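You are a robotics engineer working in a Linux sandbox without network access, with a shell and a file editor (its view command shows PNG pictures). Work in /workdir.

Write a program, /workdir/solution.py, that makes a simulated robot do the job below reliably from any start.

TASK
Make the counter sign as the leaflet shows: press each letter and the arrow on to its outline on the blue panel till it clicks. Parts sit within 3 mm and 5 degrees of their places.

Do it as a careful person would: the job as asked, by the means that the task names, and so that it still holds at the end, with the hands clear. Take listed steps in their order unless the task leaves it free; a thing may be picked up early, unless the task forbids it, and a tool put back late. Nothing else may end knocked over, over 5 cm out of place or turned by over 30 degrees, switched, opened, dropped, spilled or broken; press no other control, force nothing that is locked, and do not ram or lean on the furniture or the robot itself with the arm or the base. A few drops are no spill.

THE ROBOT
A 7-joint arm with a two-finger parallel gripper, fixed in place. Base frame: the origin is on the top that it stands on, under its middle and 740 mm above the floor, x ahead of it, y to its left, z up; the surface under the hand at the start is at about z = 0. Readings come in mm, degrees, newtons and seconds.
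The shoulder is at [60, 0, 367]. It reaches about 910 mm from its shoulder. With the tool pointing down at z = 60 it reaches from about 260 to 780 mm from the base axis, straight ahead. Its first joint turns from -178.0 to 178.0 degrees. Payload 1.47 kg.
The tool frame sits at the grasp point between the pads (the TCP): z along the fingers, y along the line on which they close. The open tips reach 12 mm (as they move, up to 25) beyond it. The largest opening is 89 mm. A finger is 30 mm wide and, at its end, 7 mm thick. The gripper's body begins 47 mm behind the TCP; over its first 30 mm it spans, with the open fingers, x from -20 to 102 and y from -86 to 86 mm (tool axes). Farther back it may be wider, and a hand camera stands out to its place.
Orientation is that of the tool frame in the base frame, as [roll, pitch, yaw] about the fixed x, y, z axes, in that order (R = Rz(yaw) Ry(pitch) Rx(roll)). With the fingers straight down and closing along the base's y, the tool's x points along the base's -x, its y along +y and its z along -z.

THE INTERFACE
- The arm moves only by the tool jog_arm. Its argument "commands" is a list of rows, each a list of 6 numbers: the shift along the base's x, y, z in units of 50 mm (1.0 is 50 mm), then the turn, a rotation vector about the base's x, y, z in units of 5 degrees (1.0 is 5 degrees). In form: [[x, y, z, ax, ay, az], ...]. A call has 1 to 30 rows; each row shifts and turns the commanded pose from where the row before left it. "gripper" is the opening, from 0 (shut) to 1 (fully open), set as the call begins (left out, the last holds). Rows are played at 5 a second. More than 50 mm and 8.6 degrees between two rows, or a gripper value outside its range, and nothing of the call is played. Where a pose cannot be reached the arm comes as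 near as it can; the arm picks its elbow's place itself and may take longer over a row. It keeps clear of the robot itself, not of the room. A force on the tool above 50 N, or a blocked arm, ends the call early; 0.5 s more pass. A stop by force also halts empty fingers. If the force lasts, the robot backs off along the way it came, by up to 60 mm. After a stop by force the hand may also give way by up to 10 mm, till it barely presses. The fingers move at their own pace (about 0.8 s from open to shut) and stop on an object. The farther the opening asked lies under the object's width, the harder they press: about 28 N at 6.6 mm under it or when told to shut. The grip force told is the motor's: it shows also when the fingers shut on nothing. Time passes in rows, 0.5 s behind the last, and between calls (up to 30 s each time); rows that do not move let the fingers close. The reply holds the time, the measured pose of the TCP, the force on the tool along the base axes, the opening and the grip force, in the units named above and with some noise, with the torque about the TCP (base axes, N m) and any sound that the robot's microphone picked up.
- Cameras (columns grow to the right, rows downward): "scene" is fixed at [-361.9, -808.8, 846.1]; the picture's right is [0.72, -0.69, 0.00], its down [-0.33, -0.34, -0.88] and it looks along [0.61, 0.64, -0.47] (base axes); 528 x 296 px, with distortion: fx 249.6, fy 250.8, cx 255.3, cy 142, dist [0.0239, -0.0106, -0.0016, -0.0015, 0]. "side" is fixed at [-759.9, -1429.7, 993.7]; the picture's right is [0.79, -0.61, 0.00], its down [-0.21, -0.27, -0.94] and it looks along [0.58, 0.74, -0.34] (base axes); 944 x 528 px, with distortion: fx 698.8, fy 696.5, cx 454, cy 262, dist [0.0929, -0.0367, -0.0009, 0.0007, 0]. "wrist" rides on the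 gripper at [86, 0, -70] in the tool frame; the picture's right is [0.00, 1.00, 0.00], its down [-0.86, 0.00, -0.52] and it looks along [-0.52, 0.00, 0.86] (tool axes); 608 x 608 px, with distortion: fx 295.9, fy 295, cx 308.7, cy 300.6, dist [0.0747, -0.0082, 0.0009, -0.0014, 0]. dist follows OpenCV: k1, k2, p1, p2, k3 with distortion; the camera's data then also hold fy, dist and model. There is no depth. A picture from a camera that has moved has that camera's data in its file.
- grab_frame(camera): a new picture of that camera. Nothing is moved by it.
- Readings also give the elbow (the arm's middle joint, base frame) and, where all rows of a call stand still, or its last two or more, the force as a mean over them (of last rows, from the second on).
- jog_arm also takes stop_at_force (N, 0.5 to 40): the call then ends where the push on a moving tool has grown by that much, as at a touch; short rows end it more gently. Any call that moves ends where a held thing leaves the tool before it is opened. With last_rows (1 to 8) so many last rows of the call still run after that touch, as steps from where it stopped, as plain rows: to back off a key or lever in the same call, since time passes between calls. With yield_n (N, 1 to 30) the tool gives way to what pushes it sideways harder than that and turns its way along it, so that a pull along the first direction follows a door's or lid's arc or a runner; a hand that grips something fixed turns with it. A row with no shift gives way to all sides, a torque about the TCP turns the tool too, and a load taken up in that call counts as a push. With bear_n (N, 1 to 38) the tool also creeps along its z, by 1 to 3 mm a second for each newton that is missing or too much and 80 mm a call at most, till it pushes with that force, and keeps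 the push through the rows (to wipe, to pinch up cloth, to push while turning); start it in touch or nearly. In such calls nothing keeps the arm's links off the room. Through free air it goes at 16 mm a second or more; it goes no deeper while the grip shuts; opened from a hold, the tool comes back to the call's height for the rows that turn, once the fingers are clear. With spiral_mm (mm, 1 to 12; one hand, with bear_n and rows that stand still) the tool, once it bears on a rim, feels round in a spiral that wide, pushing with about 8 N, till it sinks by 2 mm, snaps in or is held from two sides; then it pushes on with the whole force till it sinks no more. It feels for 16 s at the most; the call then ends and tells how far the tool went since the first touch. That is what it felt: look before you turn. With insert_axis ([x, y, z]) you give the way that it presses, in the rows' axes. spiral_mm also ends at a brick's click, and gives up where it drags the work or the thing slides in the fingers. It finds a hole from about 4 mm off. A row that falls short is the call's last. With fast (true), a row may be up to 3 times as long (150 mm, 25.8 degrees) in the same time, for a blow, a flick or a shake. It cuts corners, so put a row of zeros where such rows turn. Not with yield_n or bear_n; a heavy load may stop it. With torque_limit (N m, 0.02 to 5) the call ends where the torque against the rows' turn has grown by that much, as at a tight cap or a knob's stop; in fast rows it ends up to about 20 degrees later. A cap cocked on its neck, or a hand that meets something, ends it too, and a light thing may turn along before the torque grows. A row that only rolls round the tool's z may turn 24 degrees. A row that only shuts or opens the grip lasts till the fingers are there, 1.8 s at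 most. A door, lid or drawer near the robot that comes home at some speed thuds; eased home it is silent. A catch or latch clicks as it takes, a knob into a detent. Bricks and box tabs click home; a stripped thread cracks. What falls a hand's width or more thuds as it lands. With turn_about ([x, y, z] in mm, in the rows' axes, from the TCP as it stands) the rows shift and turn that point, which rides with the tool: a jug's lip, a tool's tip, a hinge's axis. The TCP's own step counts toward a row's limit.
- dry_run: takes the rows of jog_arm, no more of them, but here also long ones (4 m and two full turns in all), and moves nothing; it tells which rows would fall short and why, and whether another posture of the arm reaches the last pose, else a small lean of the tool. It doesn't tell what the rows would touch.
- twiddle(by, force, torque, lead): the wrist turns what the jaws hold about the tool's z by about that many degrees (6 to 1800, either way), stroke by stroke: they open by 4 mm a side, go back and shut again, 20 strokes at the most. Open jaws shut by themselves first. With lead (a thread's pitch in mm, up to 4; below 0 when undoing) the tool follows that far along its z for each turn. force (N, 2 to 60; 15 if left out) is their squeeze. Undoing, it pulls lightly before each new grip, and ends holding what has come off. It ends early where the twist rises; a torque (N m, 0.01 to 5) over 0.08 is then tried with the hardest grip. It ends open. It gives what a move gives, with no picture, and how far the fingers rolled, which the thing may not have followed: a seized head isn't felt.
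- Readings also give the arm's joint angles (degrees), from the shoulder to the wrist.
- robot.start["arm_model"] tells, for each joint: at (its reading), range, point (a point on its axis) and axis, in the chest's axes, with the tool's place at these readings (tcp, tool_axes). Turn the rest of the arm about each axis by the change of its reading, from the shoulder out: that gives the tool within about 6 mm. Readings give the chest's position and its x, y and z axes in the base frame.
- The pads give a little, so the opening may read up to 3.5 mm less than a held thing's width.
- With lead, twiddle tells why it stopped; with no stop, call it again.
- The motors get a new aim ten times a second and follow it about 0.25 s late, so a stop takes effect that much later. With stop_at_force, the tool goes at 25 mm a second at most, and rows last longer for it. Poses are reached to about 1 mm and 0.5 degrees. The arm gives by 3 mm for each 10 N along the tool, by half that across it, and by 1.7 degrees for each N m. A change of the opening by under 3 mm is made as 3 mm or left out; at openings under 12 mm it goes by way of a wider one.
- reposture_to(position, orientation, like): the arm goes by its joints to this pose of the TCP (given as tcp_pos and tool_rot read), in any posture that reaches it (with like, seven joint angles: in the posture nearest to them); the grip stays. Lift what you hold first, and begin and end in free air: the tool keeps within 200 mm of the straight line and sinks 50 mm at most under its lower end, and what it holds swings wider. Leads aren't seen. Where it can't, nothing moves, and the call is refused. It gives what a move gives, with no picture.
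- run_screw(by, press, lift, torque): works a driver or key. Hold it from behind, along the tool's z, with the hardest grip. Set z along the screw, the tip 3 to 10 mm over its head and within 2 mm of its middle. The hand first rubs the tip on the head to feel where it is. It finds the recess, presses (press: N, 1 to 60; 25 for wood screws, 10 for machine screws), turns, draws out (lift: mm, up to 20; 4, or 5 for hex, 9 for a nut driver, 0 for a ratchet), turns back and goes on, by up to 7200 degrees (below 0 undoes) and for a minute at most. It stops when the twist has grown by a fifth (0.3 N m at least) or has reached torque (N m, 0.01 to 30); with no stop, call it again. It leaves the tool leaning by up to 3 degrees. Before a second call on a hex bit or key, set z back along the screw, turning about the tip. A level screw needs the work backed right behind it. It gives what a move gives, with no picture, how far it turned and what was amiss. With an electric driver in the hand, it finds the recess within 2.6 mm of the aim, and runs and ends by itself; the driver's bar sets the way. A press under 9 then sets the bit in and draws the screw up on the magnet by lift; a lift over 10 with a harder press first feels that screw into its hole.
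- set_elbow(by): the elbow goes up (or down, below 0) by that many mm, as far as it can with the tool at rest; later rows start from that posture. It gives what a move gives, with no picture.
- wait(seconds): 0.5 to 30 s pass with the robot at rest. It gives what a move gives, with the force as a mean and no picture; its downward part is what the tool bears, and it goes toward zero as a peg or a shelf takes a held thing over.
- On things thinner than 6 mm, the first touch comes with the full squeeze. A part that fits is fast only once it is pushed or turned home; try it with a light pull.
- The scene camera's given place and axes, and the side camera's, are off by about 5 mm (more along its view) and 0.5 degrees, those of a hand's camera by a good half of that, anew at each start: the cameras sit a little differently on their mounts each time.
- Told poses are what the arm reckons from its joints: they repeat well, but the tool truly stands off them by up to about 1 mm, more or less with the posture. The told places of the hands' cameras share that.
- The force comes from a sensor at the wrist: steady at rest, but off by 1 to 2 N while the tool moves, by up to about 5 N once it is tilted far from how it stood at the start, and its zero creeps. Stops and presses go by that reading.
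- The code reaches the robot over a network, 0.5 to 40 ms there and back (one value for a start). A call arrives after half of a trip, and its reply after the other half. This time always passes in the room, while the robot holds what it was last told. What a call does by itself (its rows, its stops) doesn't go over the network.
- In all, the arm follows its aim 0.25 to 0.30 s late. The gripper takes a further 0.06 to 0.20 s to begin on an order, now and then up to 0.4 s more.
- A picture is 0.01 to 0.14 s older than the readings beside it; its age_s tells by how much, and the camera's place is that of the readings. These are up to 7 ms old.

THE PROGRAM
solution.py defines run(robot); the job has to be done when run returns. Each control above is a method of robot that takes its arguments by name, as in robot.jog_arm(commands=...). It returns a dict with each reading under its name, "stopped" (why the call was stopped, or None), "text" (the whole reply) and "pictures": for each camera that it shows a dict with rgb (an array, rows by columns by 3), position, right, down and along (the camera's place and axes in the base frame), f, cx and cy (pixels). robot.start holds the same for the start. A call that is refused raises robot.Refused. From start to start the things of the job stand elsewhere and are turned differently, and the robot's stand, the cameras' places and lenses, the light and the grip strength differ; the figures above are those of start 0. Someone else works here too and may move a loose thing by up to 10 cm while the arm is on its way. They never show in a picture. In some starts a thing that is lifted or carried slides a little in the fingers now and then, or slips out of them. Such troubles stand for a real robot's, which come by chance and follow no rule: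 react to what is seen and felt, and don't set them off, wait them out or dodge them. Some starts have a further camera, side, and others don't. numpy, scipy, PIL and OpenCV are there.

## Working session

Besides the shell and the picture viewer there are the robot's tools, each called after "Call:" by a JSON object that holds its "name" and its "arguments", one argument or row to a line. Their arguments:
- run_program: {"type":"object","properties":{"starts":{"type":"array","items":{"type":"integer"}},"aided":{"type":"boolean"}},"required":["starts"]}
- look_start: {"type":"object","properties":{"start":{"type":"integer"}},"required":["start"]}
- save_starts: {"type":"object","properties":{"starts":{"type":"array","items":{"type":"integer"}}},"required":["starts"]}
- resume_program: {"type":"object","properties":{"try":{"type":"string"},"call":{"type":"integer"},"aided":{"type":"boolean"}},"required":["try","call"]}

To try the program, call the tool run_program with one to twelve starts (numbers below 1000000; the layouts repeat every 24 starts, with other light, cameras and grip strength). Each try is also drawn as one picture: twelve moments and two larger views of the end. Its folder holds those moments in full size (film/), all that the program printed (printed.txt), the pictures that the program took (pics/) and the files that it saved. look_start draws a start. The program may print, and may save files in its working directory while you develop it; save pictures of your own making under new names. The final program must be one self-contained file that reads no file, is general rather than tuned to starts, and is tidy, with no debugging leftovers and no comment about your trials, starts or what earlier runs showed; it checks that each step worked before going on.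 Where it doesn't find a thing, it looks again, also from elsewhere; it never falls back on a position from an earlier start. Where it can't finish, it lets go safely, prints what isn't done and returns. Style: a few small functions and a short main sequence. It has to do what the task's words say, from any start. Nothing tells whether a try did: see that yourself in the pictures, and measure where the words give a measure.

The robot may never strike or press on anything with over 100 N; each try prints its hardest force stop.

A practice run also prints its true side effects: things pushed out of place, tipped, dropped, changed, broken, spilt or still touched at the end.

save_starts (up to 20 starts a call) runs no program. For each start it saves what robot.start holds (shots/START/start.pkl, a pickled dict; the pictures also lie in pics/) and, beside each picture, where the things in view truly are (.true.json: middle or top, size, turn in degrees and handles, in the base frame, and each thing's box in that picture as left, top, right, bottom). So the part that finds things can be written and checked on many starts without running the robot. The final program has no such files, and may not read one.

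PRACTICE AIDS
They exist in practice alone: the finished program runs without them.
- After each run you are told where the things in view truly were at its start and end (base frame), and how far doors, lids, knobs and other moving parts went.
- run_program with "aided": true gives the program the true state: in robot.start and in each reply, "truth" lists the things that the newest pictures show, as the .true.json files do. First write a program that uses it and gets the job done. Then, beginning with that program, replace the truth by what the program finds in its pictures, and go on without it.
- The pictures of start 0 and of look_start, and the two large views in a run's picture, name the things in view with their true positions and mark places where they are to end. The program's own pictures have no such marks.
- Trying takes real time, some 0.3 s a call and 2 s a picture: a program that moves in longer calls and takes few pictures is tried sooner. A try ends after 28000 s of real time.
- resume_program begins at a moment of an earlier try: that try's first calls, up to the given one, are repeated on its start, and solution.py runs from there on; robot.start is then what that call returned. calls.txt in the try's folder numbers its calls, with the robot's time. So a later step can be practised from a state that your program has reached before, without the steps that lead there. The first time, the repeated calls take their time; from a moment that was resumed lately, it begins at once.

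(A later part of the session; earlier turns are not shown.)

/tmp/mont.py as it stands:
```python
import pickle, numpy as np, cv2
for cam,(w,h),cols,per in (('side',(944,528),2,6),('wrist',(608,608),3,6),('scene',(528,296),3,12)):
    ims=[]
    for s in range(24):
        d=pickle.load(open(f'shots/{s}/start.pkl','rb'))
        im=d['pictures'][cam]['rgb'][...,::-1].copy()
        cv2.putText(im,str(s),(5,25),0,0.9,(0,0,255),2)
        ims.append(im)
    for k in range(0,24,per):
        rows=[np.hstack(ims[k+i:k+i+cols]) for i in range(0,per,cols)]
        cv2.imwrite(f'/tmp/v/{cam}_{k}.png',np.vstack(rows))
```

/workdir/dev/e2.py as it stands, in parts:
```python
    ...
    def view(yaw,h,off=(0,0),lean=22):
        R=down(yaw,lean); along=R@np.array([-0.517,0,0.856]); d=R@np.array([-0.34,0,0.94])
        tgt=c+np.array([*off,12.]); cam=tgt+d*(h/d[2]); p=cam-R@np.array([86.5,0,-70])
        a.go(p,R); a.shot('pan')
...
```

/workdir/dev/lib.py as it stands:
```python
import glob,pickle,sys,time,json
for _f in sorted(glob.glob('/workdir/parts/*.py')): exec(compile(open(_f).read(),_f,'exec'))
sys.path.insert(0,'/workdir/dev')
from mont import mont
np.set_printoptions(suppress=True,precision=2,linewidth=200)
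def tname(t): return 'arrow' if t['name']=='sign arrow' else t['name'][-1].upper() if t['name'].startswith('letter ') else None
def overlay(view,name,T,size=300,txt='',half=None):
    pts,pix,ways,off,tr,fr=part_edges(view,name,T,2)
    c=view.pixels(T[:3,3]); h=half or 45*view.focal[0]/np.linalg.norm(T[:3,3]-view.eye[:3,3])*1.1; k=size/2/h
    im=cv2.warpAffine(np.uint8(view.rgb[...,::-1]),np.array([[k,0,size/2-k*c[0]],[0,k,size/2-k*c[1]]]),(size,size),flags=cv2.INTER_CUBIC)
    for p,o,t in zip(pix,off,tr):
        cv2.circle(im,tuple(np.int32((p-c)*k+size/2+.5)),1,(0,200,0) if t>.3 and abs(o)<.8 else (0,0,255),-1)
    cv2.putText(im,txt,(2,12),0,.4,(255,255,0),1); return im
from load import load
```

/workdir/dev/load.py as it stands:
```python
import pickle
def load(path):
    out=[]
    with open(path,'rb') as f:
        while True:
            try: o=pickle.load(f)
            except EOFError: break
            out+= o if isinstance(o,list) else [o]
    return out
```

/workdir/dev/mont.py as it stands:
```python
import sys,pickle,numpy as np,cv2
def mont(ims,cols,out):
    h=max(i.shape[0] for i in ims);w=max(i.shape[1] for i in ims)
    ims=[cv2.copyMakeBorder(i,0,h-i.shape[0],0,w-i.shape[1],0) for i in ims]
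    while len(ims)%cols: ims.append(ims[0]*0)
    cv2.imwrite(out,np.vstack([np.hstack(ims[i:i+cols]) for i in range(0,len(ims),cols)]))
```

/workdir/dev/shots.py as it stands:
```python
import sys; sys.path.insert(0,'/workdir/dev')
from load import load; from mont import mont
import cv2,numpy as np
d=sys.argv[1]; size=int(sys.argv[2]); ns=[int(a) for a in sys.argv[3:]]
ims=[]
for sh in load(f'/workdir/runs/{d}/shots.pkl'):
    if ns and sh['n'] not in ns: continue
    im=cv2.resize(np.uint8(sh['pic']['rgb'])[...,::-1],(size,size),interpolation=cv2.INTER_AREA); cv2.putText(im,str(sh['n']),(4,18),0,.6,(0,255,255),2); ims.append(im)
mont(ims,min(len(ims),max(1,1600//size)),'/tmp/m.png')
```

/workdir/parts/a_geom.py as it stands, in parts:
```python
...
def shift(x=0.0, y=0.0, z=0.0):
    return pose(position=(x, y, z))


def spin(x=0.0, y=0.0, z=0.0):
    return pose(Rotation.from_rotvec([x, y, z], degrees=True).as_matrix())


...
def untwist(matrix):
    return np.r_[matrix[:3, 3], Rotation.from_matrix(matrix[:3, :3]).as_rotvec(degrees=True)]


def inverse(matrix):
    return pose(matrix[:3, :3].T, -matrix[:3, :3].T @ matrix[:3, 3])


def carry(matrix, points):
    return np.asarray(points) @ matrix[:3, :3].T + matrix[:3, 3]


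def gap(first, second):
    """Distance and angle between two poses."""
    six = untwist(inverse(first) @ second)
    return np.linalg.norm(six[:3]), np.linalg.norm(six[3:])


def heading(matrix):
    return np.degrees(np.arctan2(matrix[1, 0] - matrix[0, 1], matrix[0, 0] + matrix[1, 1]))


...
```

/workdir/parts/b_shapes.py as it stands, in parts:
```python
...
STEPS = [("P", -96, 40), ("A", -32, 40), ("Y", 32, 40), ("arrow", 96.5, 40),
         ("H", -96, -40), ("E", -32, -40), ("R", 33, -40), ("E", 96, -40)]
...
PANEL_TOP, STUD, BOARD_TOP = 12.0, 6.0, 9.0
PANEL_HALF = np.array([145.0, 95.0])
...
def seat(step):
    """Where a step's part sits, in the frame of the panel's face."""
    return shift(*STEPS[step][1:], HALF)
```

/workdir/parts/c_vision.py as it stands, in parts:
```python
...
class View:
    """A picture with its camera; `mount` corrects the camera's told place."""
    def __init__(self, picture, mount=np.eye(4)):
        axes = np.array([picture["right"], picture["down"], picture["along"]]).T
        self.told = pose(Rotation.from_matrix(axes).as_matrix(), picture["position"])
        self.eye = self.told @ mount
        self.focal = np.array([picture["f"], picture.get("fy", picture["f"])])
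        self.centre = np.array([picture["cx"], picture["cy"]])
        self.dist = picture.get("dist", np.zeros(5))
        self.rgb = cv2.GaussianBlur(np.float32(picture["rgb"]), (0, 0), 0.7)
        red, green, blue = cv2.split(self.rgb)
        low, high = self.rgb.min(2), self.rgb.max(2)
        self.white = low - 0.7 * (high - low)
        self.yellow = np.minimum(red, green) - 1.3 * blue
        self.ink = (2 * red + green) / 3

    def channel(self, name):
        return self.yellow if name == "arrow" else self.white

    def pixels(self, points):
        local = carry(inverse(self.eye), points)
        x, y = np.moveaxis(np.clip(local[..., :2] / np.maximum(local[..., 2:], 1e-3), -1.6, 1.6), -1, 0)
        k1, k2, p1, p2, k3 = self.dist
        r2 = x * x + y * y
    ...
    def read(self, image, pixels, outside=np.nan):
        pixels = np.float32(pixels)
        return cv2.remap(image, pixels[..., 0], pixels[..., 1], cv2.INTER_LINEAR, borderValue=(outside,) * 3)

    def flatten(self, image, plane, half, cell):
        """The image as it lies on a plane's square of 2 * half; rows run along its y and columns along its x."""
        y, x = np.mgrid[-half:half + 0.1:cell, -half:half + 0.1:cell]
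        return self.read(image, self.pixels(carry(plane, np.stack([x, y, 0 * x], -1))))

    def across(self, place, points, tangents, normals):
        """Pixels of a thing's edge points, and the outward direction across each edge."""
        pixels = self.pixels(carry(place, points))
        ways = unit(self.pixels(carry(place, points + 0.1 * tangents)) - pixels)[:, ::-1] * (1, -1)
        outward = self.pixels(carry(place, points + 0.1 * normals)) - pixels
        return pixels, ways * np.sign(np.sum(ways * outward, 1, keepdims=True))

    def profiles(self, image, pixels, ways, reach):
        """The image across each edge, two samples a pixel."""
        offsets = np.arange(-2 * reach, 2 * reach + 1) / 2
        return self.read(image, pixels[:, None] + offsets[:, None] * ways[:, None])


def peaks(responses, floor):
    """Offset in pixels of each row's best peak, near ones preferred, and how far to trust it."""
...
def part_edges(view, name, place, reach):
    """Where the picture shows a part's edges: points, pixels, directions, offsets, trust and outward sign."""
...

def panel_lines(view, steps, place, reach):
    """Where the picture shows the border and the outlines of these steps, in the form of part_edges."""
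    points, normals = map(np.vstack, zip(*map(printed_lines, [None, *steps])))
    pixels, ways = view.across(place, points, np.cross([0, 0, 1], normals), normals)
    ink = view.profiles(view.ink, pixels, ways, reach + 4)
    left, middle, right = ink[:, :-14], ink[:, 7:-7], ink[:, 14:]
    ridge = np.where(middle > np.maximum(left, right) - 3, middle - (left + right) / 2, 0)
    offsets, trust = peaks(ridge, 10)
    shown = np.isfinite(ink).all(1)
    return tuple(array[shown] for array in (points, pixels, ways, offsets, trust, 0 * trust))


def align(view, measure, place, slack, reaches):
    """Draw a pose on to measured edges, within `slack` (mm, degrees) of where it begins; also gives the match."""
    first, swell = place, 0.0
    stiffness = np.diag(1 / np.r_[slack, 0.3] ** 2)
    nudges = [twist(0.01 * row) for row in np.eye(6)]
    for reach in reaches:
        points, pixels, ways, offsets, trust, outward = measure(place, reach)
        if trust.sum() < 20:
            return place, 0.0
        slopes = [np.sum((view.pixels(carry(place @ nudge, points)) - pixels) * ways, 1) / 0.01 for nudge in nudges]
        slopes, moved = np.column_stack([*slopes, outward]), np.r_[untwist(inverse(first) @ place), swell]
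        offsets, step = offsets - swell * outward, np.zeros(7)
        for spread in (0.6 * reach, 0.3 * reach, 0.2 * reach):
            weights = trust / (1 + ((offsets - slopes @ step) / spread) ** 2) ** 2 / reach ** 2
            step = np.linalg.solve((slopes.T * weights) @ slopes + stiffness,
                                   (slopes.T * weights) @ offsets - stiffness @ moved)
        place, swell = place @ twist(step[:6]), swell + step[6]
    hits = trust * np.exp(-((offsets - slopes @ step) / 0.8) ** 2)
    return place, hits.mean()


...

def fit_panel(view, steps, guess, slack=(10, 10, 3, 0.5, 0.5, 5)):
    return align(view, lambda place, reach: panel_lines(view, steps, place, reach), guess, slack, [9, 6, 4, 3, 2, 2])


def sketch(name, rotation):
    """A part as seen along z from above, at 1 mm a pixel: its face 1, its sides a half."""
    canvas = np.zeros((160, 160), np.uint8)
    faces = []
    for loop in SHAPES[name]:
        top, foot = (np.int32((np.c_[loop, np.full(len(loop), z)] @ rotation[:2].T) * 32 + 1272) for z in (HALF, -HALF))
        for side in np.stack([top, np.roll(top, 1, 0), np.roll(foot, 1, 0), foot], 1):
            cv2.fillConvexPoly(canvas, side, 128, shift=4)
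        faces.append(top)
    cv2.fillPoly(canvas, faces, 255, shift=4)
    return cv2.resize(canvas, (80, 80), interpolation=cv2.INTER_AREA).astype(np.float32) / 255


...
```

Call:
{"name": "run_program", "arguments": {
  "starts": [36,37,38,39,40,41,42,43,44,45,46,47],
  "aided": true
}}

```text
start 36: the program ran to its end; ended at 25 s after 13 calls; force stops 0; side effects: none; picture: runs/009_start36/film.png
truly, at the start (base frame, mm): blue sign panel middle [483.0, -97.0, 9.0], turned -40.0 degrees; letter p middle [688.0, -270.0, 17.0], turned 62.0 degrees; letter a middle [580.0, -319.0, 17.0], turned -2.0 degrees; letter y middle [234.0, -16.0, 14.0], turned -60.0 degrees; sign arrow middle [278.0, 176.0, 17.0], turned -101.0 degrees; letter h middle [764.0, -312.0, 17.0], turned -21.0 degrees; letter e middle [644.0, -395.0, 17.0], turned -161.0 degrees; letter r middle [209.0, 96.0, 17.0], turned 130.0 degrees; letter e middle [334.0, 95.0, 17.0], turned 127.0 degrees; counter sign leaflet middle [263.0, -242.0, 133.0], turned 134.0 degrees; left letter board middle [674.0, -311.0, 5.0], turned 127.0 degrees; right letter board middle [272.0, 95.0, 5.0], turned 135.0 degrees
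truly, at the end (base frame, mm): blue sign panel middle [483.0, -97.0, 9.0], turned -40.0 degrees; letter p middle [688.0, -270.0, 17.0], turned 62.0 degrees; letter a middle [580.0, -319.0, 17.0], turned -2.0 degrees; letter y middle [234.0, -16.0, 14.0], turned -60.0 degrees; sign arrow middle [278.0, 176.0, 17.0], turned -101.0 degrees; letter h middle [764.0, -312.0, 17.0], turned -21.0 degrees; letter e middle [644.0, -395.0, 17.0], turned -161.0 degrees; letter r middle [209.0, 96.0, 17.0], turned 130.0 degrees; letter e middle [334.0, 95.0, 17.0], turned 127.0 degrees

start 37: the program ran to its end; ended at 25 s after 13 calls; force stops 0; side effects: none; picture: runs/009_start37/film.png
truly, at the start (base frame, mm): blue sign panel middle [459.0, 36.0, 9.0], turned 125.0 degrees; letter p middle [646.0, -79.0, 17.0], turned -108.0 degrees; letter a middle [591.0, -216.0, 17.0], turned -132.0 degrees; letter y middle [248.0, 137.0, 17.0], turned -165.0 degrees; sign arrow middle [198.0, 298.0, 15.0], turned -105.0 degrees; letter h middle [691.0, -157.0, 17.0], turned 83.0 degrees; letter e middle [614.0, -313.0, 15.0], turned -165.0 degrees; letter r middle [191.0, 187.0, 17.0], turned -143.0 degrees; letter e middle [298.0, 188.0, 17.0], turned -126.0 degrees; counter sign leaflet middle [316.0, -229.0, 133.0], turned 127.0 degrees; left letter board middle [626.0, -186.0, 5.0], turned 137.0 degrees
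truly, at the end (base frame, mm): blue sign panel middle [459.0, 36.0, 9.0], turned 125.0 degrees; letter p middle [646.0, -79.0, 17.0], turned -108.0 degrees; letter a middle [591.0, -216.0, 17.0], turned -132.0 degrees; letter y middle [248.0, 137.0, 17.0], turned -165.0 degrees; sign arrow middle [198.0, 298.0, 15.0], turned -105.0 degrees; letter h middle [691.0, -157.0, 17.0], turned 83.0 degrees; letter e middle [614.0, -313.0, 15.0], turned -165.0 degrees; letter r middle [191.0, 187.0, 17.0], turned -143.0 degrees; letter e middle [298.0, 188.0, 17.0], turned -126.0 degrees

start 38: the program ran to its end; ended at 28 s after 13 calls; force stops 0; side effects: none; picture: runs/009_start38/film.png
truly, at the start (base frame, mm): blue sign panel middle [522.0, -112.0, 9.0], turned -53.0 degrees; letter p middle [754.0, -202.0, 17.0], turned 68.0 degrees; letter a middle [671.0, -281.0, 17.0], turned 120.0 degrees; letter y middle [285.0, 28.0, 17.0], turned -123.0 degrees; sign arrow middle [349.0, 153.0, 17.0], turned 140.0 degrees; letter h middle [808.0, -335.0, 17.0], turned 64.0 degrees; letter e middle [725.0, -404.0, 17.0], turned 61.0 degrees; letter r middle [273.0, 112.0, 17.0], turned 127.0 degrees; letter e middle [398.0, 104.0, 17.0], turned 124.0 degrees; right letter board middle [336.0, 108.0, 5.0], turned 132.0 degrees
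truly, at the end (base frame, mm): blue sign panel middle [522.0, -112.0, 9.0], turned -53.0 degrees; letter p middle [754.0, -202.0, 17.0], turned 68.0 degrees; letter a middle [671.0, -281.0, 17.0], turned 120.0 degrees; letter y middle [285.0, 28.0, 17.0], turned -123.0 degrees; sign arrow middle [349.0, 153.0, 17.0], turned 140.0 degrees; letter h middle [808.0, -335.0, 17.0], turned 64.0 degrees; letter e middle [725.0, -404.0, 17.0], turned 61.0 degrees; letter r middle [273.0, 112.0, 17.0], turned 127.0 degrees; letter e middle [398.0, 104.0, 17.0], turned 124.0 degrees; right letter board middle [336.0, 108.0, 5.0], turned 132.0 degrees

start 39: the program ran to its end; ended at 28 s after 13 calls; force stops 0; side effects: none; picture: runs/009_start39/film.png
truly, at the start (base frame, mm): blue sign panel middle [540.0, 53.0, 9.0], turned -69.0 degrees; letter p middle [390.0, -117.0, 17.0], turned 140.0 degrees; letter a middle [226.0, -167.0, 17.0], turned 134.0 degrees; letter y middle [637.0, 264.0, 17.0], turned 52.0 degrees; sign arrow middle [762.0, 265.0, 17.0], turned 50.0 degrees; letter h middle [339.0, -172.0, 17.0], turned -77.0 degrees; letter e middle [288.0, -234.0, 14.0], turned -139.0 degrees; letter r middle [720.0, 330.0, 17.0], turned -25.0 degrees; letter e middle [700.0, 202.0, 17.0], turned 38.0 degrees; counter sign leaflet middle [336.0, 305.0, 133.0], turned 45.0 degrees; left letter board middle [297.0, -112.0, 5.0], turned 52.0 degrees
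truly, at the end (base frame, mm): blue sign panel middle [540.0, 53.0, 9.0], turned -69.0 degrees; letter p middle [390.0, -117.0, 17.0], turned 140.0 degrees; letter a middle [226.0, -167.0, 17.0], turned 134.0 degrees; letter y middle [637.0, 264.0, 17.0], turned 52.0 degrees; sign arrow middle [762.0, 265.0, 17.0], turned 50.0 degrees; letter h middle [339.0, -172.0, 17.0], turned -77.0 degrees; letter e middle [288.0, -234.0, 14.0], turned -139.0 degrees; letter r middle [720.0, 330.0, 17.0], turned -25.0 degrees; letter e middle [700.0, 202.0, 17.0], turned 38.0 degrees; counter sign leaflet middle [336.0, 305.0, 133.0], turned 45.0 degrees; right letter board middle [700.0, 264.0, 5.0], turned 46.0 degrees

start 40: the program ran to its end; ended at 25 s after 13 calls; force stops 0; side effects: none; picture: runs/009_start40/film.png
truly, at the start (base frame, mm): blue sign panel middle [506.0, -139.0, 9.0], turned -42.0 degrees; letter p middle [694.0, -324.0, 17.0], turned -44.0 degrees; letter a middle [617.0, -407.0, 17.0], turned -80.0 degrees; letter y middle [264.0, -115.0, 14.0], turned -58.0 degrees; sign arrow middle [279.0, 88.0, 17.0], turned -112.0 degrees; letter h middle [766.0, -363.0, 17.0], turned -5.0 degrees; letter e middle [693.0, -471.0, 17.0], turned 77.0 degrees; letter r middle [219.0, 15.0, 17.0], turned 129.0 degrees; letter e middle [344.0, 11.0, 17.0], turned 126.0 degrees; right letter board middle [282.0, 13.0, 5.0], turned 134.0 degrees
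truly, at the end (base frame, mm): blue sign panel middle [506.0, -139.0, 9.0], turned -42.0 degrees; letter p middle [694.0, -324.0, 17.0], turned -44.0 degrees; letter a middle [617.0, -407.0, 17.0], turned -80.0 degrees; letter y middle [264.0, -115.0, 14.0], turned -58.0 degrees; sign arrow middle [279.0, 88.0, 17.0], turned -112.0 degrees; letter h middle [766.0, -363.0, 17.0], turned -5.0 degrees; letter e middle [693.0, -471.0, 17.0], turned 77.0 degrees; letter r middle [219.0, 15.0, 17.0], turned 129.0 degrees; letter e middle [344.0, 11.0, 17.0], turned 126.0 degrees

start 41: the program ran to its end; ended at 27 s after 13 calls; force stops 0; side effects: none; picture: runs/009_start41/film.png
truly, at the start (base frame, mm): blue sign panel middle [391.0, 311.0, 9.0], turned -179.0 degrees; letter p middle [625.0, 389.0, 17.0], turned -110.0 degrees; letter a middle [597.0, 259.0, 17.0], turned 29.0 degrees; letter y middle [169.0, 266.0, 17.0], turned -174.0 degrees; sign arrow middle [35.0, 379.0, 17.0], turned 138.0 degrees; letter h middle [733.0, 399.0, 16.0], turned -64.0 degrees; letter e middle [679.0, 269.0, 17.0], turned -79.0 degrees; letter r middle [92.0, 290.0, 17.0], turned -137.0 degrees; letter e middle [171.0, 409.0, 15.0], turned 168.0 degrees; counter sign leaflet middle [449.0, 60.0, 133.0], turned -174.0 degrees; right letter board middle [125.0, 310.0, 5.0], turned -180.0 degrees; left letter board middle [679.0, 307.0, 5.0], turned 175.0 degrees
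truly, at the end (base frame, mm): blue sign panel middle [391.0, 311.0, 9.0], turned -179.0 degrees; letter p middle [625.0, 389.0, 17.0], turned -110.0 degrees; letter a middle [597.0, 259.0, 17.0], turned 29.0 degrees; letter y middle [169.0, 266.0, 17.0], turned -174.0 degrees; sign arrow middle [35.0, 379.0, 17.0], turned 138.0 degrees; letter h middle [733.0, 399.0, 16.0], turned -64.0 degrees; letter e middle [679.0, 269.0, 17.0], turned -79.0 degrees; letter r middle [92.0, 290.0, 17.0], turned -137.0 degrees; letter e middle [171.0, 409.0, 15.0], turned 168.0 degrees; counter sign leaflet middle [449.0, 60.0, 133.0], turned -174.0 degrees; left letter board middle [679.0, 307.0, 5.0], turned 175.0 degrees

start 42: the simulator could not run this start; take another

start 43: the program ran to its end; ended at 27 s after 13 calls; force stops 0; side effects: none; picture: runs/009_start43/film.png
truly, at the start (base frame, mm): blue sign panel middle [502.0, -64.0, 9.0], turned 135.0 degrees; letter p middle [808.0, -274.0, 17.0], turned 36.0 degrees; letter a middle [615.0, -292.0, 17.0], turned 45.0 degrees; letter y middle [330.0, 59.0, 17.0], turned -15.0 degrees; sign arrow middle [289.0, 218.0, 17.0], turned 176.0 degrees; letter h middle [771.0, -204.0, 17.0], turned 141.0 degrees; letter e middle [680.0, -344.0, 17.0], turned -152.0 degrees; letter r middle [268.0, 121.0, 17.0], turned -59.0 degrees; letter e middle [407.0, 96.0, 16.0], turned 127.0 degrees; right letter board middle [308.0, 131.0, 5.0], turned 135.0 degrees; counter sign leaflet middle [321.0, -226.0, 133.0], turned 139.0 degrees
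truly, at the end (base frame, mm): blue sign panel middle [502.0, -64.0, 9.0], turned 135.0 degrees; letter p middle [808.0, -274.0, 17.0], turned 36.0 degrees; letter a middle [615.0, -292.0, 17.0], turned 45.0 degrees; letter y middle [330.0, 59.0, 17.0], turned -15.0 degrees; sign arrow middle [289.0, 218.0, 17.0], turned 176.0 degrees; letter h middle [771.0, -204.0, 17.0], turned 141.0 degrees; letter e middle [680.0, -344.0, 17.0], turned -152.0 degrees; letter r middle [268.0, 121.0, 17.0], turned -59.0 degrees; letter e middle [407.0, 96.0, 16.0], turned 127.0 degrees; right letter board middle [308.0, 131.0, 5.0], turned 135.0 degrees

start 44: the program ran to its end; ended at 27 s after 13 calls; force stops 0; side effects: none; picture: runs/009_start44/film.png
truly, at the start (base frame, mm): blue sign panel middle [537.0, -99.0, 9.0], turned 135.0 degrees; letter p middle [672.0, -235.0, 17.0], turned -66.0 degrees; letter a middle [631.0, -317.0, 17.0], turned 179.0 degrees; letter y middle [280.0, 25.0, 17.0], turned 94.0 degrees; sign arrow middle [327.0, 135.0, 17.0], turned -31.0 degrees; letter h middle [768.0, -306.0, 17.0], turned 4.0 degrees; letter e middle [708.0, -405.0, 15.0], turned -135.0 degrees; letter r middle [248.0, 121.0, 17.0], turned 120.0 degrees; letter e middle [396.0, 73.0, 17.0], turned 48.0 degrees; right letter board middle [310.0, 109.0, 5.0], turned 125.0 degrees; counter sign leaflet middle [357.0, -275.0, 133.0], turned 134.0 degrees
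truly, at the end (base frame, mm): blue sign panel middle [537.0, -99.0, 9.0], turned 135.0 degrees; letter p middle [672.0, -235.0, 17.0], turned -66.0 degrees; letter a middle [631.0, -317.0, 17.0], turned 179.0 degrees; letter y middle [280.0, 25.0, 17.0], turned 94.0 degrees; sign arrow middle [327.0, 135.0, 17.0], turned -31.0 degrees; letter h middle [768.0, -306.0, 17.0], turned 4.0 degrees; letter e middle [708.0, -405.0, 15.0], turned -135.0 degrees; letter r middle [248.0, 121.0, 17.0], turned 120.0 degrees; letter e middle [396.0, 73.0, 17.0], turned 48.0 degrees; right letter board middle [310.0, 109.0, 5.0], turned 125.0 degrees

start 45: the program ran to its end; ended at 25 s after 13 calls; force stops 0; side effects: none; picture: runs/009_start45/film.png
truly, at the start (base frame, mm): blue sign panel middle [458.0, -80.0, 9.0], turned 133.0 degrees; letter p middle [666.0, -198.0, 17.0], turned 122.0 degrees; letter a middle [572.0, -317.0, 17.0], turned -14.0 degrees; letter y middle [226.0, 0.0, 17.0], turned -108.0 degrees; sign arrow middle [217.0, 179.0, 17.0], turned -42.0 degrees; letter h middle [744.0, -317.0, 17.0], turned -66.0 degrees; letter e middle [706.0, -383.0, 15.0], turned 128.0 degrees; letter r middle [190.0, 97.0, 17.0], turned 126.0 degrees; letter e middle [260.0, 72.0, 17.0], turned -75.0 degrees; counter sign leaflet middle [282.0, -279.0, 133.0], turned 137.0 degrees; right letter board middle [253.0, 92.0, 5.0], turned 131.0 degrees
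truly, at the end (base frame, mm): blue sign panel middle [458.0, -80.0, 9.0], turned 133.0 degrees; letter p middle [666.0, -198.0, 17.0], turned 122.0 degrees; letter a middle [572.0, -317.0, 17.0], turned -14.0 degrees; letter y middle [226.0, 0.0, 17.0], turned -108.0 degrees; sign arrow middle [217.0, 179.0, 17.0], turned -42.0 degrees; letter h middle [744.0, -317.0, 17.0], turned -66.0 degrees; letter e middle [706.0, -383.0, 15.0], turned 128.0 degrees; letter r middle [190.0, 97.0, 17.0], turned 126.0 degrees; letter e middle [260.0, 72.0, 17.0], turned -75.0 degrees

start 46: the program ran to its end; ended at 27 s after 13 calls; force stops 0; side effects: none; picture: runs/009_start46/film.png
truly, at the start (base frame, mm): blue sign panel middle [249.0, 322.0, 9.0], turned 7.0 degrees; letter p middle [211.0, 500.0, 17.0], turned -21.0 degrees; letter a middle [287.0, 526.0, 17.0], turned 157.0 degrees; letter y middle [344.0, 71.0, 17.0], turned -79.0 degrees; sign arrow middle [333.0, -68.0, 16.0], turned -89.0 degrees; letter h middle [307.0, 640.0, 17.0], turned -41.0 degrees; letter e middle [373.0, 629.0, 17.0], turned -11.0 degrees; letter r middle [329.0, -1.0, 17.0], turned 87.0 degrees; letter e middle [221.0, 93.0, 17.0], turned -54.0 degrees; counter sign leaflet middle [536.0, 355.0, 133.0], turned -93.0 degrees; right letter board middle [304.0, 23.0, 5.0], turned -85.0 degrees
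truly, at the end (base frame, mm): blue sign panel middle [249.0, 322.0, 9.0], turned 7.0 degrees; letter p middle [211.0, 500.0, 17.0], turned -21.0 degrees; letter a middle [287.0, 526.0, 17.0], turned 157.0 degrees; letter y middle [344.0, 71.0, 17.0], turned -79.0 degrees; letter h middle [307.0, 640.0, 17.0], turned -41.0 degrees; letter e middle [373.0, 629.0, 17.0], turned -11.0 degrees; letter r middle [329.0, -1.0, 17.0], turned 87.0 degrees; letter e middle [221.0, 93.0, 17.0], turned -54.0 degrees; counter sign leaflet middle [536.0, 355.0, 133.0], turned -93.0 degrees

start 47: the program ran to its end; ended at 24 s after 13 calls; force stops 0; side effects: none; picture: runs/009_start47/film.png
truly, at the start (base frame, mm): blue sign panel middle [310.0, -400.0, 9.0], turned 90.0 degrees; letter p middle [399.0, -593.0, 15.0], turned -62.0 degrees; letter a middle [244.0, -643.0, 17.0], turned 93.0 degrees; letter y middle [208.0, -166.0, 13.0], turned -6.0 degrees; sign arrow middle [352.0, -50.0, 17.0], turned 106.0 degrees; letter h middle [382.0, -763.0, 17.0], turned 20.0 degrees; letter e middle [265.0, -738.0, 17.0], turned -138.0 degrees; letter r middle [362.0, -145.0, 17.0], turned 24.0 degrees; letter e middle [336.0, -217.0, 17.0], turned -73.0 degrees; counter sign leaflet middle [77.0, -479.0, 133.0], turned 95.0 degrees; right letter board middle [310.0, -125.0, 5.0], turned 90.0 degrees; left letter board middle [300.0, -668.0, 5.0], turned 88.0 degrees
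truly, at the end (base frame, mm): blue sign panel middle [310.0, -400.0, 9.0], turned 90.0 degrees; letter p middle [399.0, -593.0, 15.0], turned -62.0 degrees; letter a middle [244.0, -643.0, 17.0], turned 93.0 degrees; letter y middle [208.0, -166.0, 13.0], turned -6.0 degrees; sign arrow middle [352.0, -50.0, 17.0], turned 106.0 degrees; letter h middle [382.0, -763.0, 17.0], turned 20.0 degrees; letter e middle [265.0, -738.0, 17.0], turned -138.0 degrees; letter r middle [362.0, -145.0, 17.0], turned 24.0 degrees; letter e middle [336.0, -217.0, 17.0], turned -73.0 degrees
```

```bash
cd /workdir && tail -9 runs/009_start36/log.txt | cut -c1-400; ls runs/009_start42 2>&1; cat > dev/layouts.py <<'EOF'
import glob,json
def layout(k):
    out={}
    def add(ts):
        for t in ts or []:
            key=(t['name'],)+((tuple(np.round(np.array(t['centre'][:2])/30)),) if t['name']=='letter e' else ())
            out.setdefault(key,t)
    for f in glob.glob(f'/workdir/shots/{k}/pics/*.true.json'):
        j=json.load(open(f)); add(j if isinstance(j,list) else j.get('things',j.get('truth')))
    for d in glob.glob(f'/workdir/runs/00[69]_start{k+24}/shots.pkl'):
        for sh in load(d): add(sh['truth'])
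    return list(out.values())
def tpose(t): return shift(*t['centre'])@spin(z=t['yaw'])
def named(ts,n): return [t for t in ts if t['name']==n]
EOF
echo "exec(open('/workdir/dev/layouts.py').read())" >> dev/lib.py
cat > /tmp/v.py <<'EOF'
exec(open('/workdir/dev/lib.py').read())
for k in range(24):
    ts=layout(k); lf=named(ts,'counter sign leaflet'); p=named(ts,'blue sign panel')[0]
    n=sum(tname(t) is not None for t in ts)
    if lf:
        r=inverse(tpose(lf[0]))@tpose(p); print(k,n,lf[0]['centre'],lf[0]['yaw'],'panel in leaflet frame',r[:2,3],round(heading(r)), 'radial',round(np.hypot(p['centre'][0]-60,p['centre'][1])))
    else: print(k,n,'no leaflet')
EOF
python3 /tmp/v.py; python3 dev/shots.py 009_start47 400 3 5 7 9; cp /tmp/m.png /tmp/m1.png; python3 dev/shots.py 009_start41 400 3 5 7 9; python3 -c "
import cv2,numpy as np; cv2.imwrite('/tmp/m.png',np.vstack([cv2.imread('/tmp/m1.png'),cv2.imread('/tmp/m.png')]))"
```

```text
  [9] grab
  [10] jog_ {'commands': 13} t=15.4 p=[389.0, 0.4, 380.1] r=[180.0, -0.1, 120.4] F=[0.2, -0.1, 0.1] M=[0.02, 0.03, 0.0] w=88.8/0.1 q=[60, -45, -44, 134, -30, 83, -91] 
dict_keys(['stopped', 'text', 't', 'tcp_pos', 'tool_rot', 'force', 'moment', 'gripper_width', 'gripper_force', 'joint angles', 'elbow', "joints allow a turn about the tool's z of", 'chest position', 'chest axes', 'truth', 'pictures']) [0.9, -175.0, 601.1] [-36.53   0.   648.61]
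  [11] set_ {'by': 200} t=16.9 p=[389.0, 0.2, 380.0] r=[180.0, -0.1, 120.4] F=[0.3, -0.1, 0.1] M=[0.02, 0.04, -0.01] w=88.8/0.0 q=[17, -30, -14, 135, -7, 74, -114] out of reach, approached as far as the arm can: row 1
[-35.0, -40.9, 645.8]
  [12] jog_ {'commands': 30} t=24.2 p=[494.1, 248.2, 380.0] r=[179.9, -0.1, -90.1] F=[0.0, -0.3, 0.0] M=[0.04, 0.01, -0.01] w=88.8/0.0 q=[8, 5, 23, 103, -2, 73, 121] 
[129.0, 30.1, 655.0] [124.71  37.03 655.21]
  [13] set_ {'by': 200} t=25.0 p=[494.0, 248.3, 379.9] r=[179.9, -0.1, -90.0] F=[0.1, -0.2, 0.1] M=[0.02, 0.02, -0.01] w=88.8/0.1 q=[8, 5, 23, 103, -2, 73, 121] out of reach, approached as far as the arm can: row 1
[129.0, 30.1, 655.0]
ls: cannot access 'runs/009_start42': No such file or directory
0 8 [576.0, -247.0, 133.0] -93.0 panel in leaflet frame [ -40.75 -292.53] -4 radial 296
1 8 [314.0, -313.0, 133.0] 134.0 panel in leaflet frame [  81.79 -269.44] 3 radial 397
2 8 [284.0, -324.0, 133.0] 133.0 panel in leaflet frame [  33.53 -332.08] -67 radial 450
3 8 [351.0, -284.0, 133.0] 129.0 panel in leaflet frame [   8.65 -305.53] -95 radial 530
4 8 [258.0, -326.0, 133.0] 136.0 panel in leaflet frame [ -39.57 -281.49] -89 radial 448
5 8 [47.0, -374.0, 133.0] 90.0 panel in leaflet frame [  53. -317.] 89 radial 442
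6 8 [577.0, -193.0, 133.0] -140.0 panel in leaflet frame [   3.41 -314.86] 107 radial 315
7 8 [67.0, -382.0, 133.0] 97.0 panel in leaflet frame [ -60.38 -294.84] 89 radial 509
8 8 [307.0, -244.0, 133.0] 134.0 panel in leaflet frame [  -6.97 -289.37] 16 radial 462
9 8 [307.0, -239.0, 133.0] 126.0 panel in leaflet frame [ -12.21 -302.62] 17 radial 504
10 8 [558.0, 121.0, 133.0] -85.0 panel in leaflet frame [-112.68 -278.24] -8 radial 297
11 8 [276.0, -213.0, 133.0] 138.0 panel in leaflet frame [ -69.88 -266.11] -6 radial 450
12 8 [262.0, -238.0, 133.0] 133.0 panel in leaflet frame [ -47.6  -257.79] -173 radial 434
13 8 [316.0, -229.0, 133.0] 127.0 panel in leaflet frame [ 125.58 -273.69] -2 radial 401
14 8 [380.0, -340.0, 133.0] 132.0 panel in leaflet frame [  74.42 -258.09] 175 radial 475
15 8 [336.0, 303.0, 133.0] 45.0 panel in leaflet frame [ -32.53 -321.03] -114 radial 483
16 8 [348.0, -392.0, 133.0] 136.0 panel in leaflet frame [  62.09 -291.75] -178 radial 467
17 8 [449.0, 60.0, 133.0] -174.0 panel in leaflet frame [  31.45 -255.69] -5 radial 454
18 8 [305.0, -259.0, 133.0] 138.0 panel in leaflet frame [  19.4 -332.4] 69 radial 453
19 8 [321.0, -226.0, 133.0] 139.0 panel in leaflet frame [ -30.32 -241.01] -4 radial 447
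20 8 [357.0, -275.0, 133.0] 134.0 panel in leaflet frame [   1.57 -251.74] 1 radial 487
21 8 [282.0, -279.0, 133.0] 137.0 panel in leaflet frame [   7.   -265.57] -4 radial 406
22 8 [536.0, 355.0, 133.0] -93.0 panel in leaflet frame [  47.98 -284.88] 100 radial 373
23 8 [77.0, -479.0, 133.0] 95.0 panel in leaflet frame [  58.39 -239.  ] -5 radial 472
```

View /tmp/m.png

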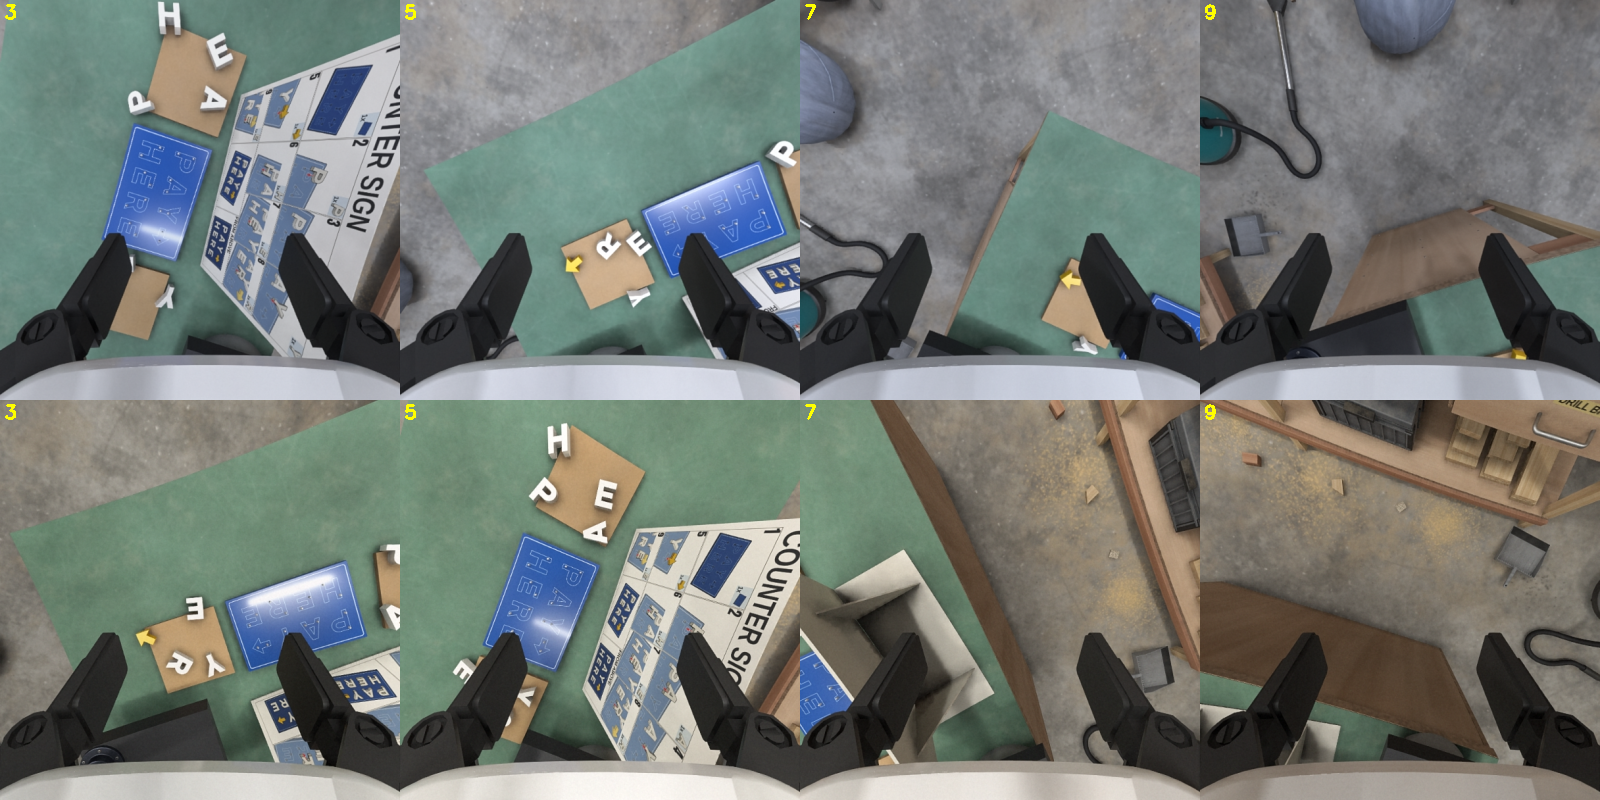

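```bash
cd /workdir && python3 - <<'EOF'
p='parts/c_vision.py'; s=open(p).read()
s=s.replace('''        self.ink = (2 * red + green) / 3
''','''        self.ink = (2 * red + green) / 3
        self.blue = np.clip((blue - green) / (0.4 * green + 5), 0, 1)
        self.table = np.float32((green > 1.15 * red) & (green > blue) & (green > 35))
        self.level = np.median(green[self.table > 0]) if self.table.any() else np.median(green)
        self.hand = np.float32((high < 0.5 * self.level) & (high - low < 0.18 * self.level))
        self.hand[int(self.centre[1] + 0.78 * self.focal[1]):] = 1
        pale = cv2.morphologyEx(np.float32(low > 0.65 * high), cv2.MORPH_OPEN, np.ones((11, 11)))
        self.covered = np.maximum(self.hand, pale)
''')
a=s.index('def panel_lines'); b=s.index('def align')
s=s[:a]+'''def panel_lines(view, done, place, reach):
    """Like part_edges, for the panel's border, its open outlines and the parts of the first `done` steps."""
    points, normals = map(np.vstack, zip(*map(printed_lines, [None, *range(done, len(STEPS))])))
    pixels, ways = view.across(place, points, np.cross([0, 0, 1], normals), normals)
    ink = view.profiles(view.ink, pixels, ways, reach + 4)
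    left, middle, right = ink[:, :-14], ink[:, 7:-7], ink[:, 14:]
    ridge = np.where(middle > np.maximum(left, right) - 3, middle - (left + right) / 2, 0)
    offsets, trust = peaks(ridge, 10)
    shown = view.profiles(view.covered, pixels, ways, 4).max(1) < 0.5
    found = [[array[shown] for array in (points, pixels, ways, offsets, trust, 0 * trust)]]
    for step in range(done):
        points, pixels, ways, *rest = part_edges(view, STEPS[step][0], place @ seat(step), reach)
        shown = view.profiles(view.hand, pixels, ways, 4).max(1) < 0.5
        found.append([array[shown][::3] for array in (carry(seat(step), points), pixels, ways, *rest)])
    return [np.concatenate(arrays) for arrays in zip(*found)]


'''+s[b:]
a=s.index('def fit_panel'); b=s.index('def sketch')
s=s[:a]+'''def fit_panel(view, done, guess, slack=(10, 10, 3, 0.4, 0.4, 5)):
    return align(view, lambda place, reach: panel_lines(view, done, place, reach), guess, slack, [9, 9, 6, 4, 3, 2, 2])


'''+s[b:]
open(p,'w').write(s)
EOF
cat > parts/d_find.py <<'EOF'

# ---------------------------------------------------------------- finding

CHART, CHART_HALF, CELL = shift(300), 800, 4.0      # a map of all that the arm can reach


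def chart(view, image, z):
    return view.flatten(np.where(view.hand > 0, np.nan, image), CHART @ shift(z=z), CHART_HALF, CELL)


def stencil(yaw, *boxes):
    """A template that takes the mean of a chart over each box (left, right, front, back), times its weight."""
    y, x = np.mgrid[-260:261:CELL, -260:261:CELL]
    x, y, _ = np.moveaxis(carry(spin(z=-yaw), np.stack([x, y, 0 * x], -1)), -1, 0)
    masks = [((x > left) & (x < right) & (y > front) & (y < back), weight) for left, right, front, back, weight in boxes]
    return np.float32(sum(mask * weight / mask.sum() for mask, weight in masks))


def best_place(scores, yaw, z):
    _, best, _, (x, y) = cv2.minMaxLoc(scores)
    return best, CHART @ shift(x * CELL - CHART_HALF, y * CELL - CHART_HALF, z) @ spin(z=yaw)


def search_panel(view, done):
    """The panel's face anywhere in a picture, and its match."""
    blue = np.nan_to_num(chart(view, view.blue, PANEL_TOP), nan=0.3)
    (x, y), found = PANEL_HALF, []
    for yaw in range(0, 180, 4):
        template = stencil(yaw, (-x, x, -y, y, 4.0), (-x - 16, x + 16, -y - 16, y + 16, -4.0))
        scores = cv2.filter2D(blue, -1, template, borderType=cv2.BORDER_CONSTANT)
        found.append(best_place(scores, yaw, PANEL_TOP))
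    found.sort(key=lambda entry: -entry[0])
    fits = [fit_panel(view, done, place @ spin(z=half)) for _, place in found[:3] for half in (0, 180)]
    return max(fits, key=lambda fit: fit[1])


def search_leaflet(views, panel):
    """The leaflet that faces the panel: its footprint is paper from all sides, with bare table before it."""
    bare = np.nan_to_num([chart(view, view.table, 0) for view in views]).max(0)
    paper = np.array([chart(view, np.clip(view.white / view.level * 2.5 - 1.7, 0, 1), 0) for view in views])
    paper = np.nansum(paper, 0) / np.maximum(np.isfinite(paper).sum(0), 1)
    y, x = np.mgrid[-CHART_HALF:CHART_HALF + 1:CELL, -CHART_HALF:CHART_HALF + 1:CELL]
    to_panel, found = panel[:3, 3] - carry(CHART, np.stack([x, y, 0 * x], -1)), []
    for yaw in range(0, 360, 3):
        edge = stencil(yaw, (-210, 210, -117, -97, 0.6), (-230, -210, -97, -57, 0.2), (210, 230, -97, -57, 0.2),
                       (-210, 210, -97, -57, -1.0), (-210, 210, -97, 97, -1.0))
        scores = cv2.filter2D(np.float32(bare), -1, edge)
        scores += cv2.filter2D(np.float32(paper * (1 - bare)), -1, stencil(yaw, (-210, 210, -97, 97, 1.5)))
        facing = (to_panel @ spin(z=yaw)[:3, :3])
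        found.append(best_place(scores * ((facing[..., 1] < -140) & (np.hypot(x * 0, np.linalg.norm(facing, axis=-1)) < 500)), yaw, 0))
    score, place = max(found, key=lambda entry: entry[0])
    return place, score
EOF
cat > /tmp/v.py <<'EOF'
exec(open('/workdir/dev/lib.py').read())
for d in sorted(glob.glob('/workdir/runs/00[69]_start*/shots.pkl')):
    S=load(d); ts=sum([s['truth'] for s in S],[]); V=[View(s['pic']) for s in S]
    pt=tpose(named(ts,'blue sign panel')[0]); lf=tpose(named(ts,'counter sign leaflet')[0])
    t0=time.time(); fits=[search_panel(v,0) for v in V]; t1=time.time()
    P=max(fits,key=lambda f:f[1])[0]
    L,sc=search_leaflet(V,P)
    print(d[-12:-10],' '.join(f"{m:.2f}{'ok' if gap(p,pt)[0]<14 and gap(p,pt)[1]<3 else '--'}" for p,m in fits),'leaflet',untwist(inverse(lf)@L)[[0,1,5]],round(sc,2),f'{t1-t0:.1f} {time.time()-t1:.1f}s')
EOF
python3 /tmp/v.py
```

```text
24 0.80ok 0.80ok 0.77ok 0.22-- leaflet [ 0.79  4.05 -0.  ] 1.79 1.7 2.2s
25 0.71ok 0.83ok 0.77ok 0.75ok leaflet [-0.77  3.52  1.  ] 1.77 1.7 2.2s
26 0.85ok 0.82ok 0.88ok 0.34-- leaflet [ 0.2  -5.65  2.  ] 1.57 1.6 2.1s
27 0.80ok 0.89ok 0.86ok 0.13-- leaflet [-0.63 -0.78  0.  ] 1.76 1.6 2.1s
28 0.15-- 0.77ok 0.85ok 0.78ok leaflet [-5.71 -2.73 -1.  ] 1.6 1.6 2.1s
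29 0.88ok 0.87ok 0.18-- 0.00-- leaflet [-6.  3.  0.] 1.64 1.5 2.2s
30 0.34ok 0.78ok 0.85ok 0.78ok leaflet [ 2.69  1.66 -1.  ] 1.83 1.6 2.1s
31 0.89ok 0.89ok 0.79ok 0.00-- leaflet [-6.08 -0.26 -1.  ] 1.56 1.5 2.0s
32 0.73ok 0.83ok 0.86ok 0.38ok leaflet [-0.79  4.94  1.  ] 1.75 1.6 2.1s
33 0.80ok 0.87ok 0.89ok 0.25-- leaflet [-4.63  2.13  0.  ] 1.62 1.6 2.1s
34 0.19-- 0.62ok 0.73ok 0.76ok leaflet [-2.81  2.25  1.  ] 1.81 1.6 2.1s
35 0.66ok 0.80ok 0.83ok 0.67ok leaflet [-2.01  2.23  0.  ] 1.67 1.6 2.1s
36 0.82ok 0.86ok 0.80ok 0.00-- leaflet [-2.13  0.67  1.  ] 1.74 1.5 2.1s
37 0.46-- 0.89ok 0.84ok 0.91ok leaflet [ 3.99 -3.01 -1.  ] 1.67 1.5 2.1s
38 0.32-- 0.86ok 0.88ok 0.28-- leaflet [0. 0. 0.] 1.62 1.5 2.1s
39 0.84ok 0.84ok 0.91ok 0.20-- leaflet [ 4.95 -0.71  0.  ] 1.57 1.5 2.1s
40 0.00-- 0.84ok 0.88ok 0.22-- leaflet [2.88 2.78 2.  ] 1.54 1.5 2.1s
41 0.88ok 0.86ok 0.16-- 0.00-- leaflet [-2.98  0.31 -0.  ] 1.73 1.5 2.1s
43 0.42-- 0.87ok 0.87ok 0.14-- leaflet [ 5.09  1.77 -1.  ] 1.72 1.6 2.2s
44 0.00-- 0.86ok 0.86ok 0.84ok leaflet [ 2.85 -1.36  1.  ] 1.63 1.6 2.1s
45 0.80ok 0.83ok 0.85ok 0.00-- leaflet [ 3.71  4.82 -2.  ] 1.73 1.6 2.1s
46 0.86ok 0.87ok 0.00-- 0.00-- leaflet [-1.21  3.94 -0.  ] 1.81 1.5 2.1s
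47 0.87ok 0.87ok 0.00-- 0.00-- leaflet [ 119.29 -736.2   175.  ] 1.58 1.3 2.0s
```

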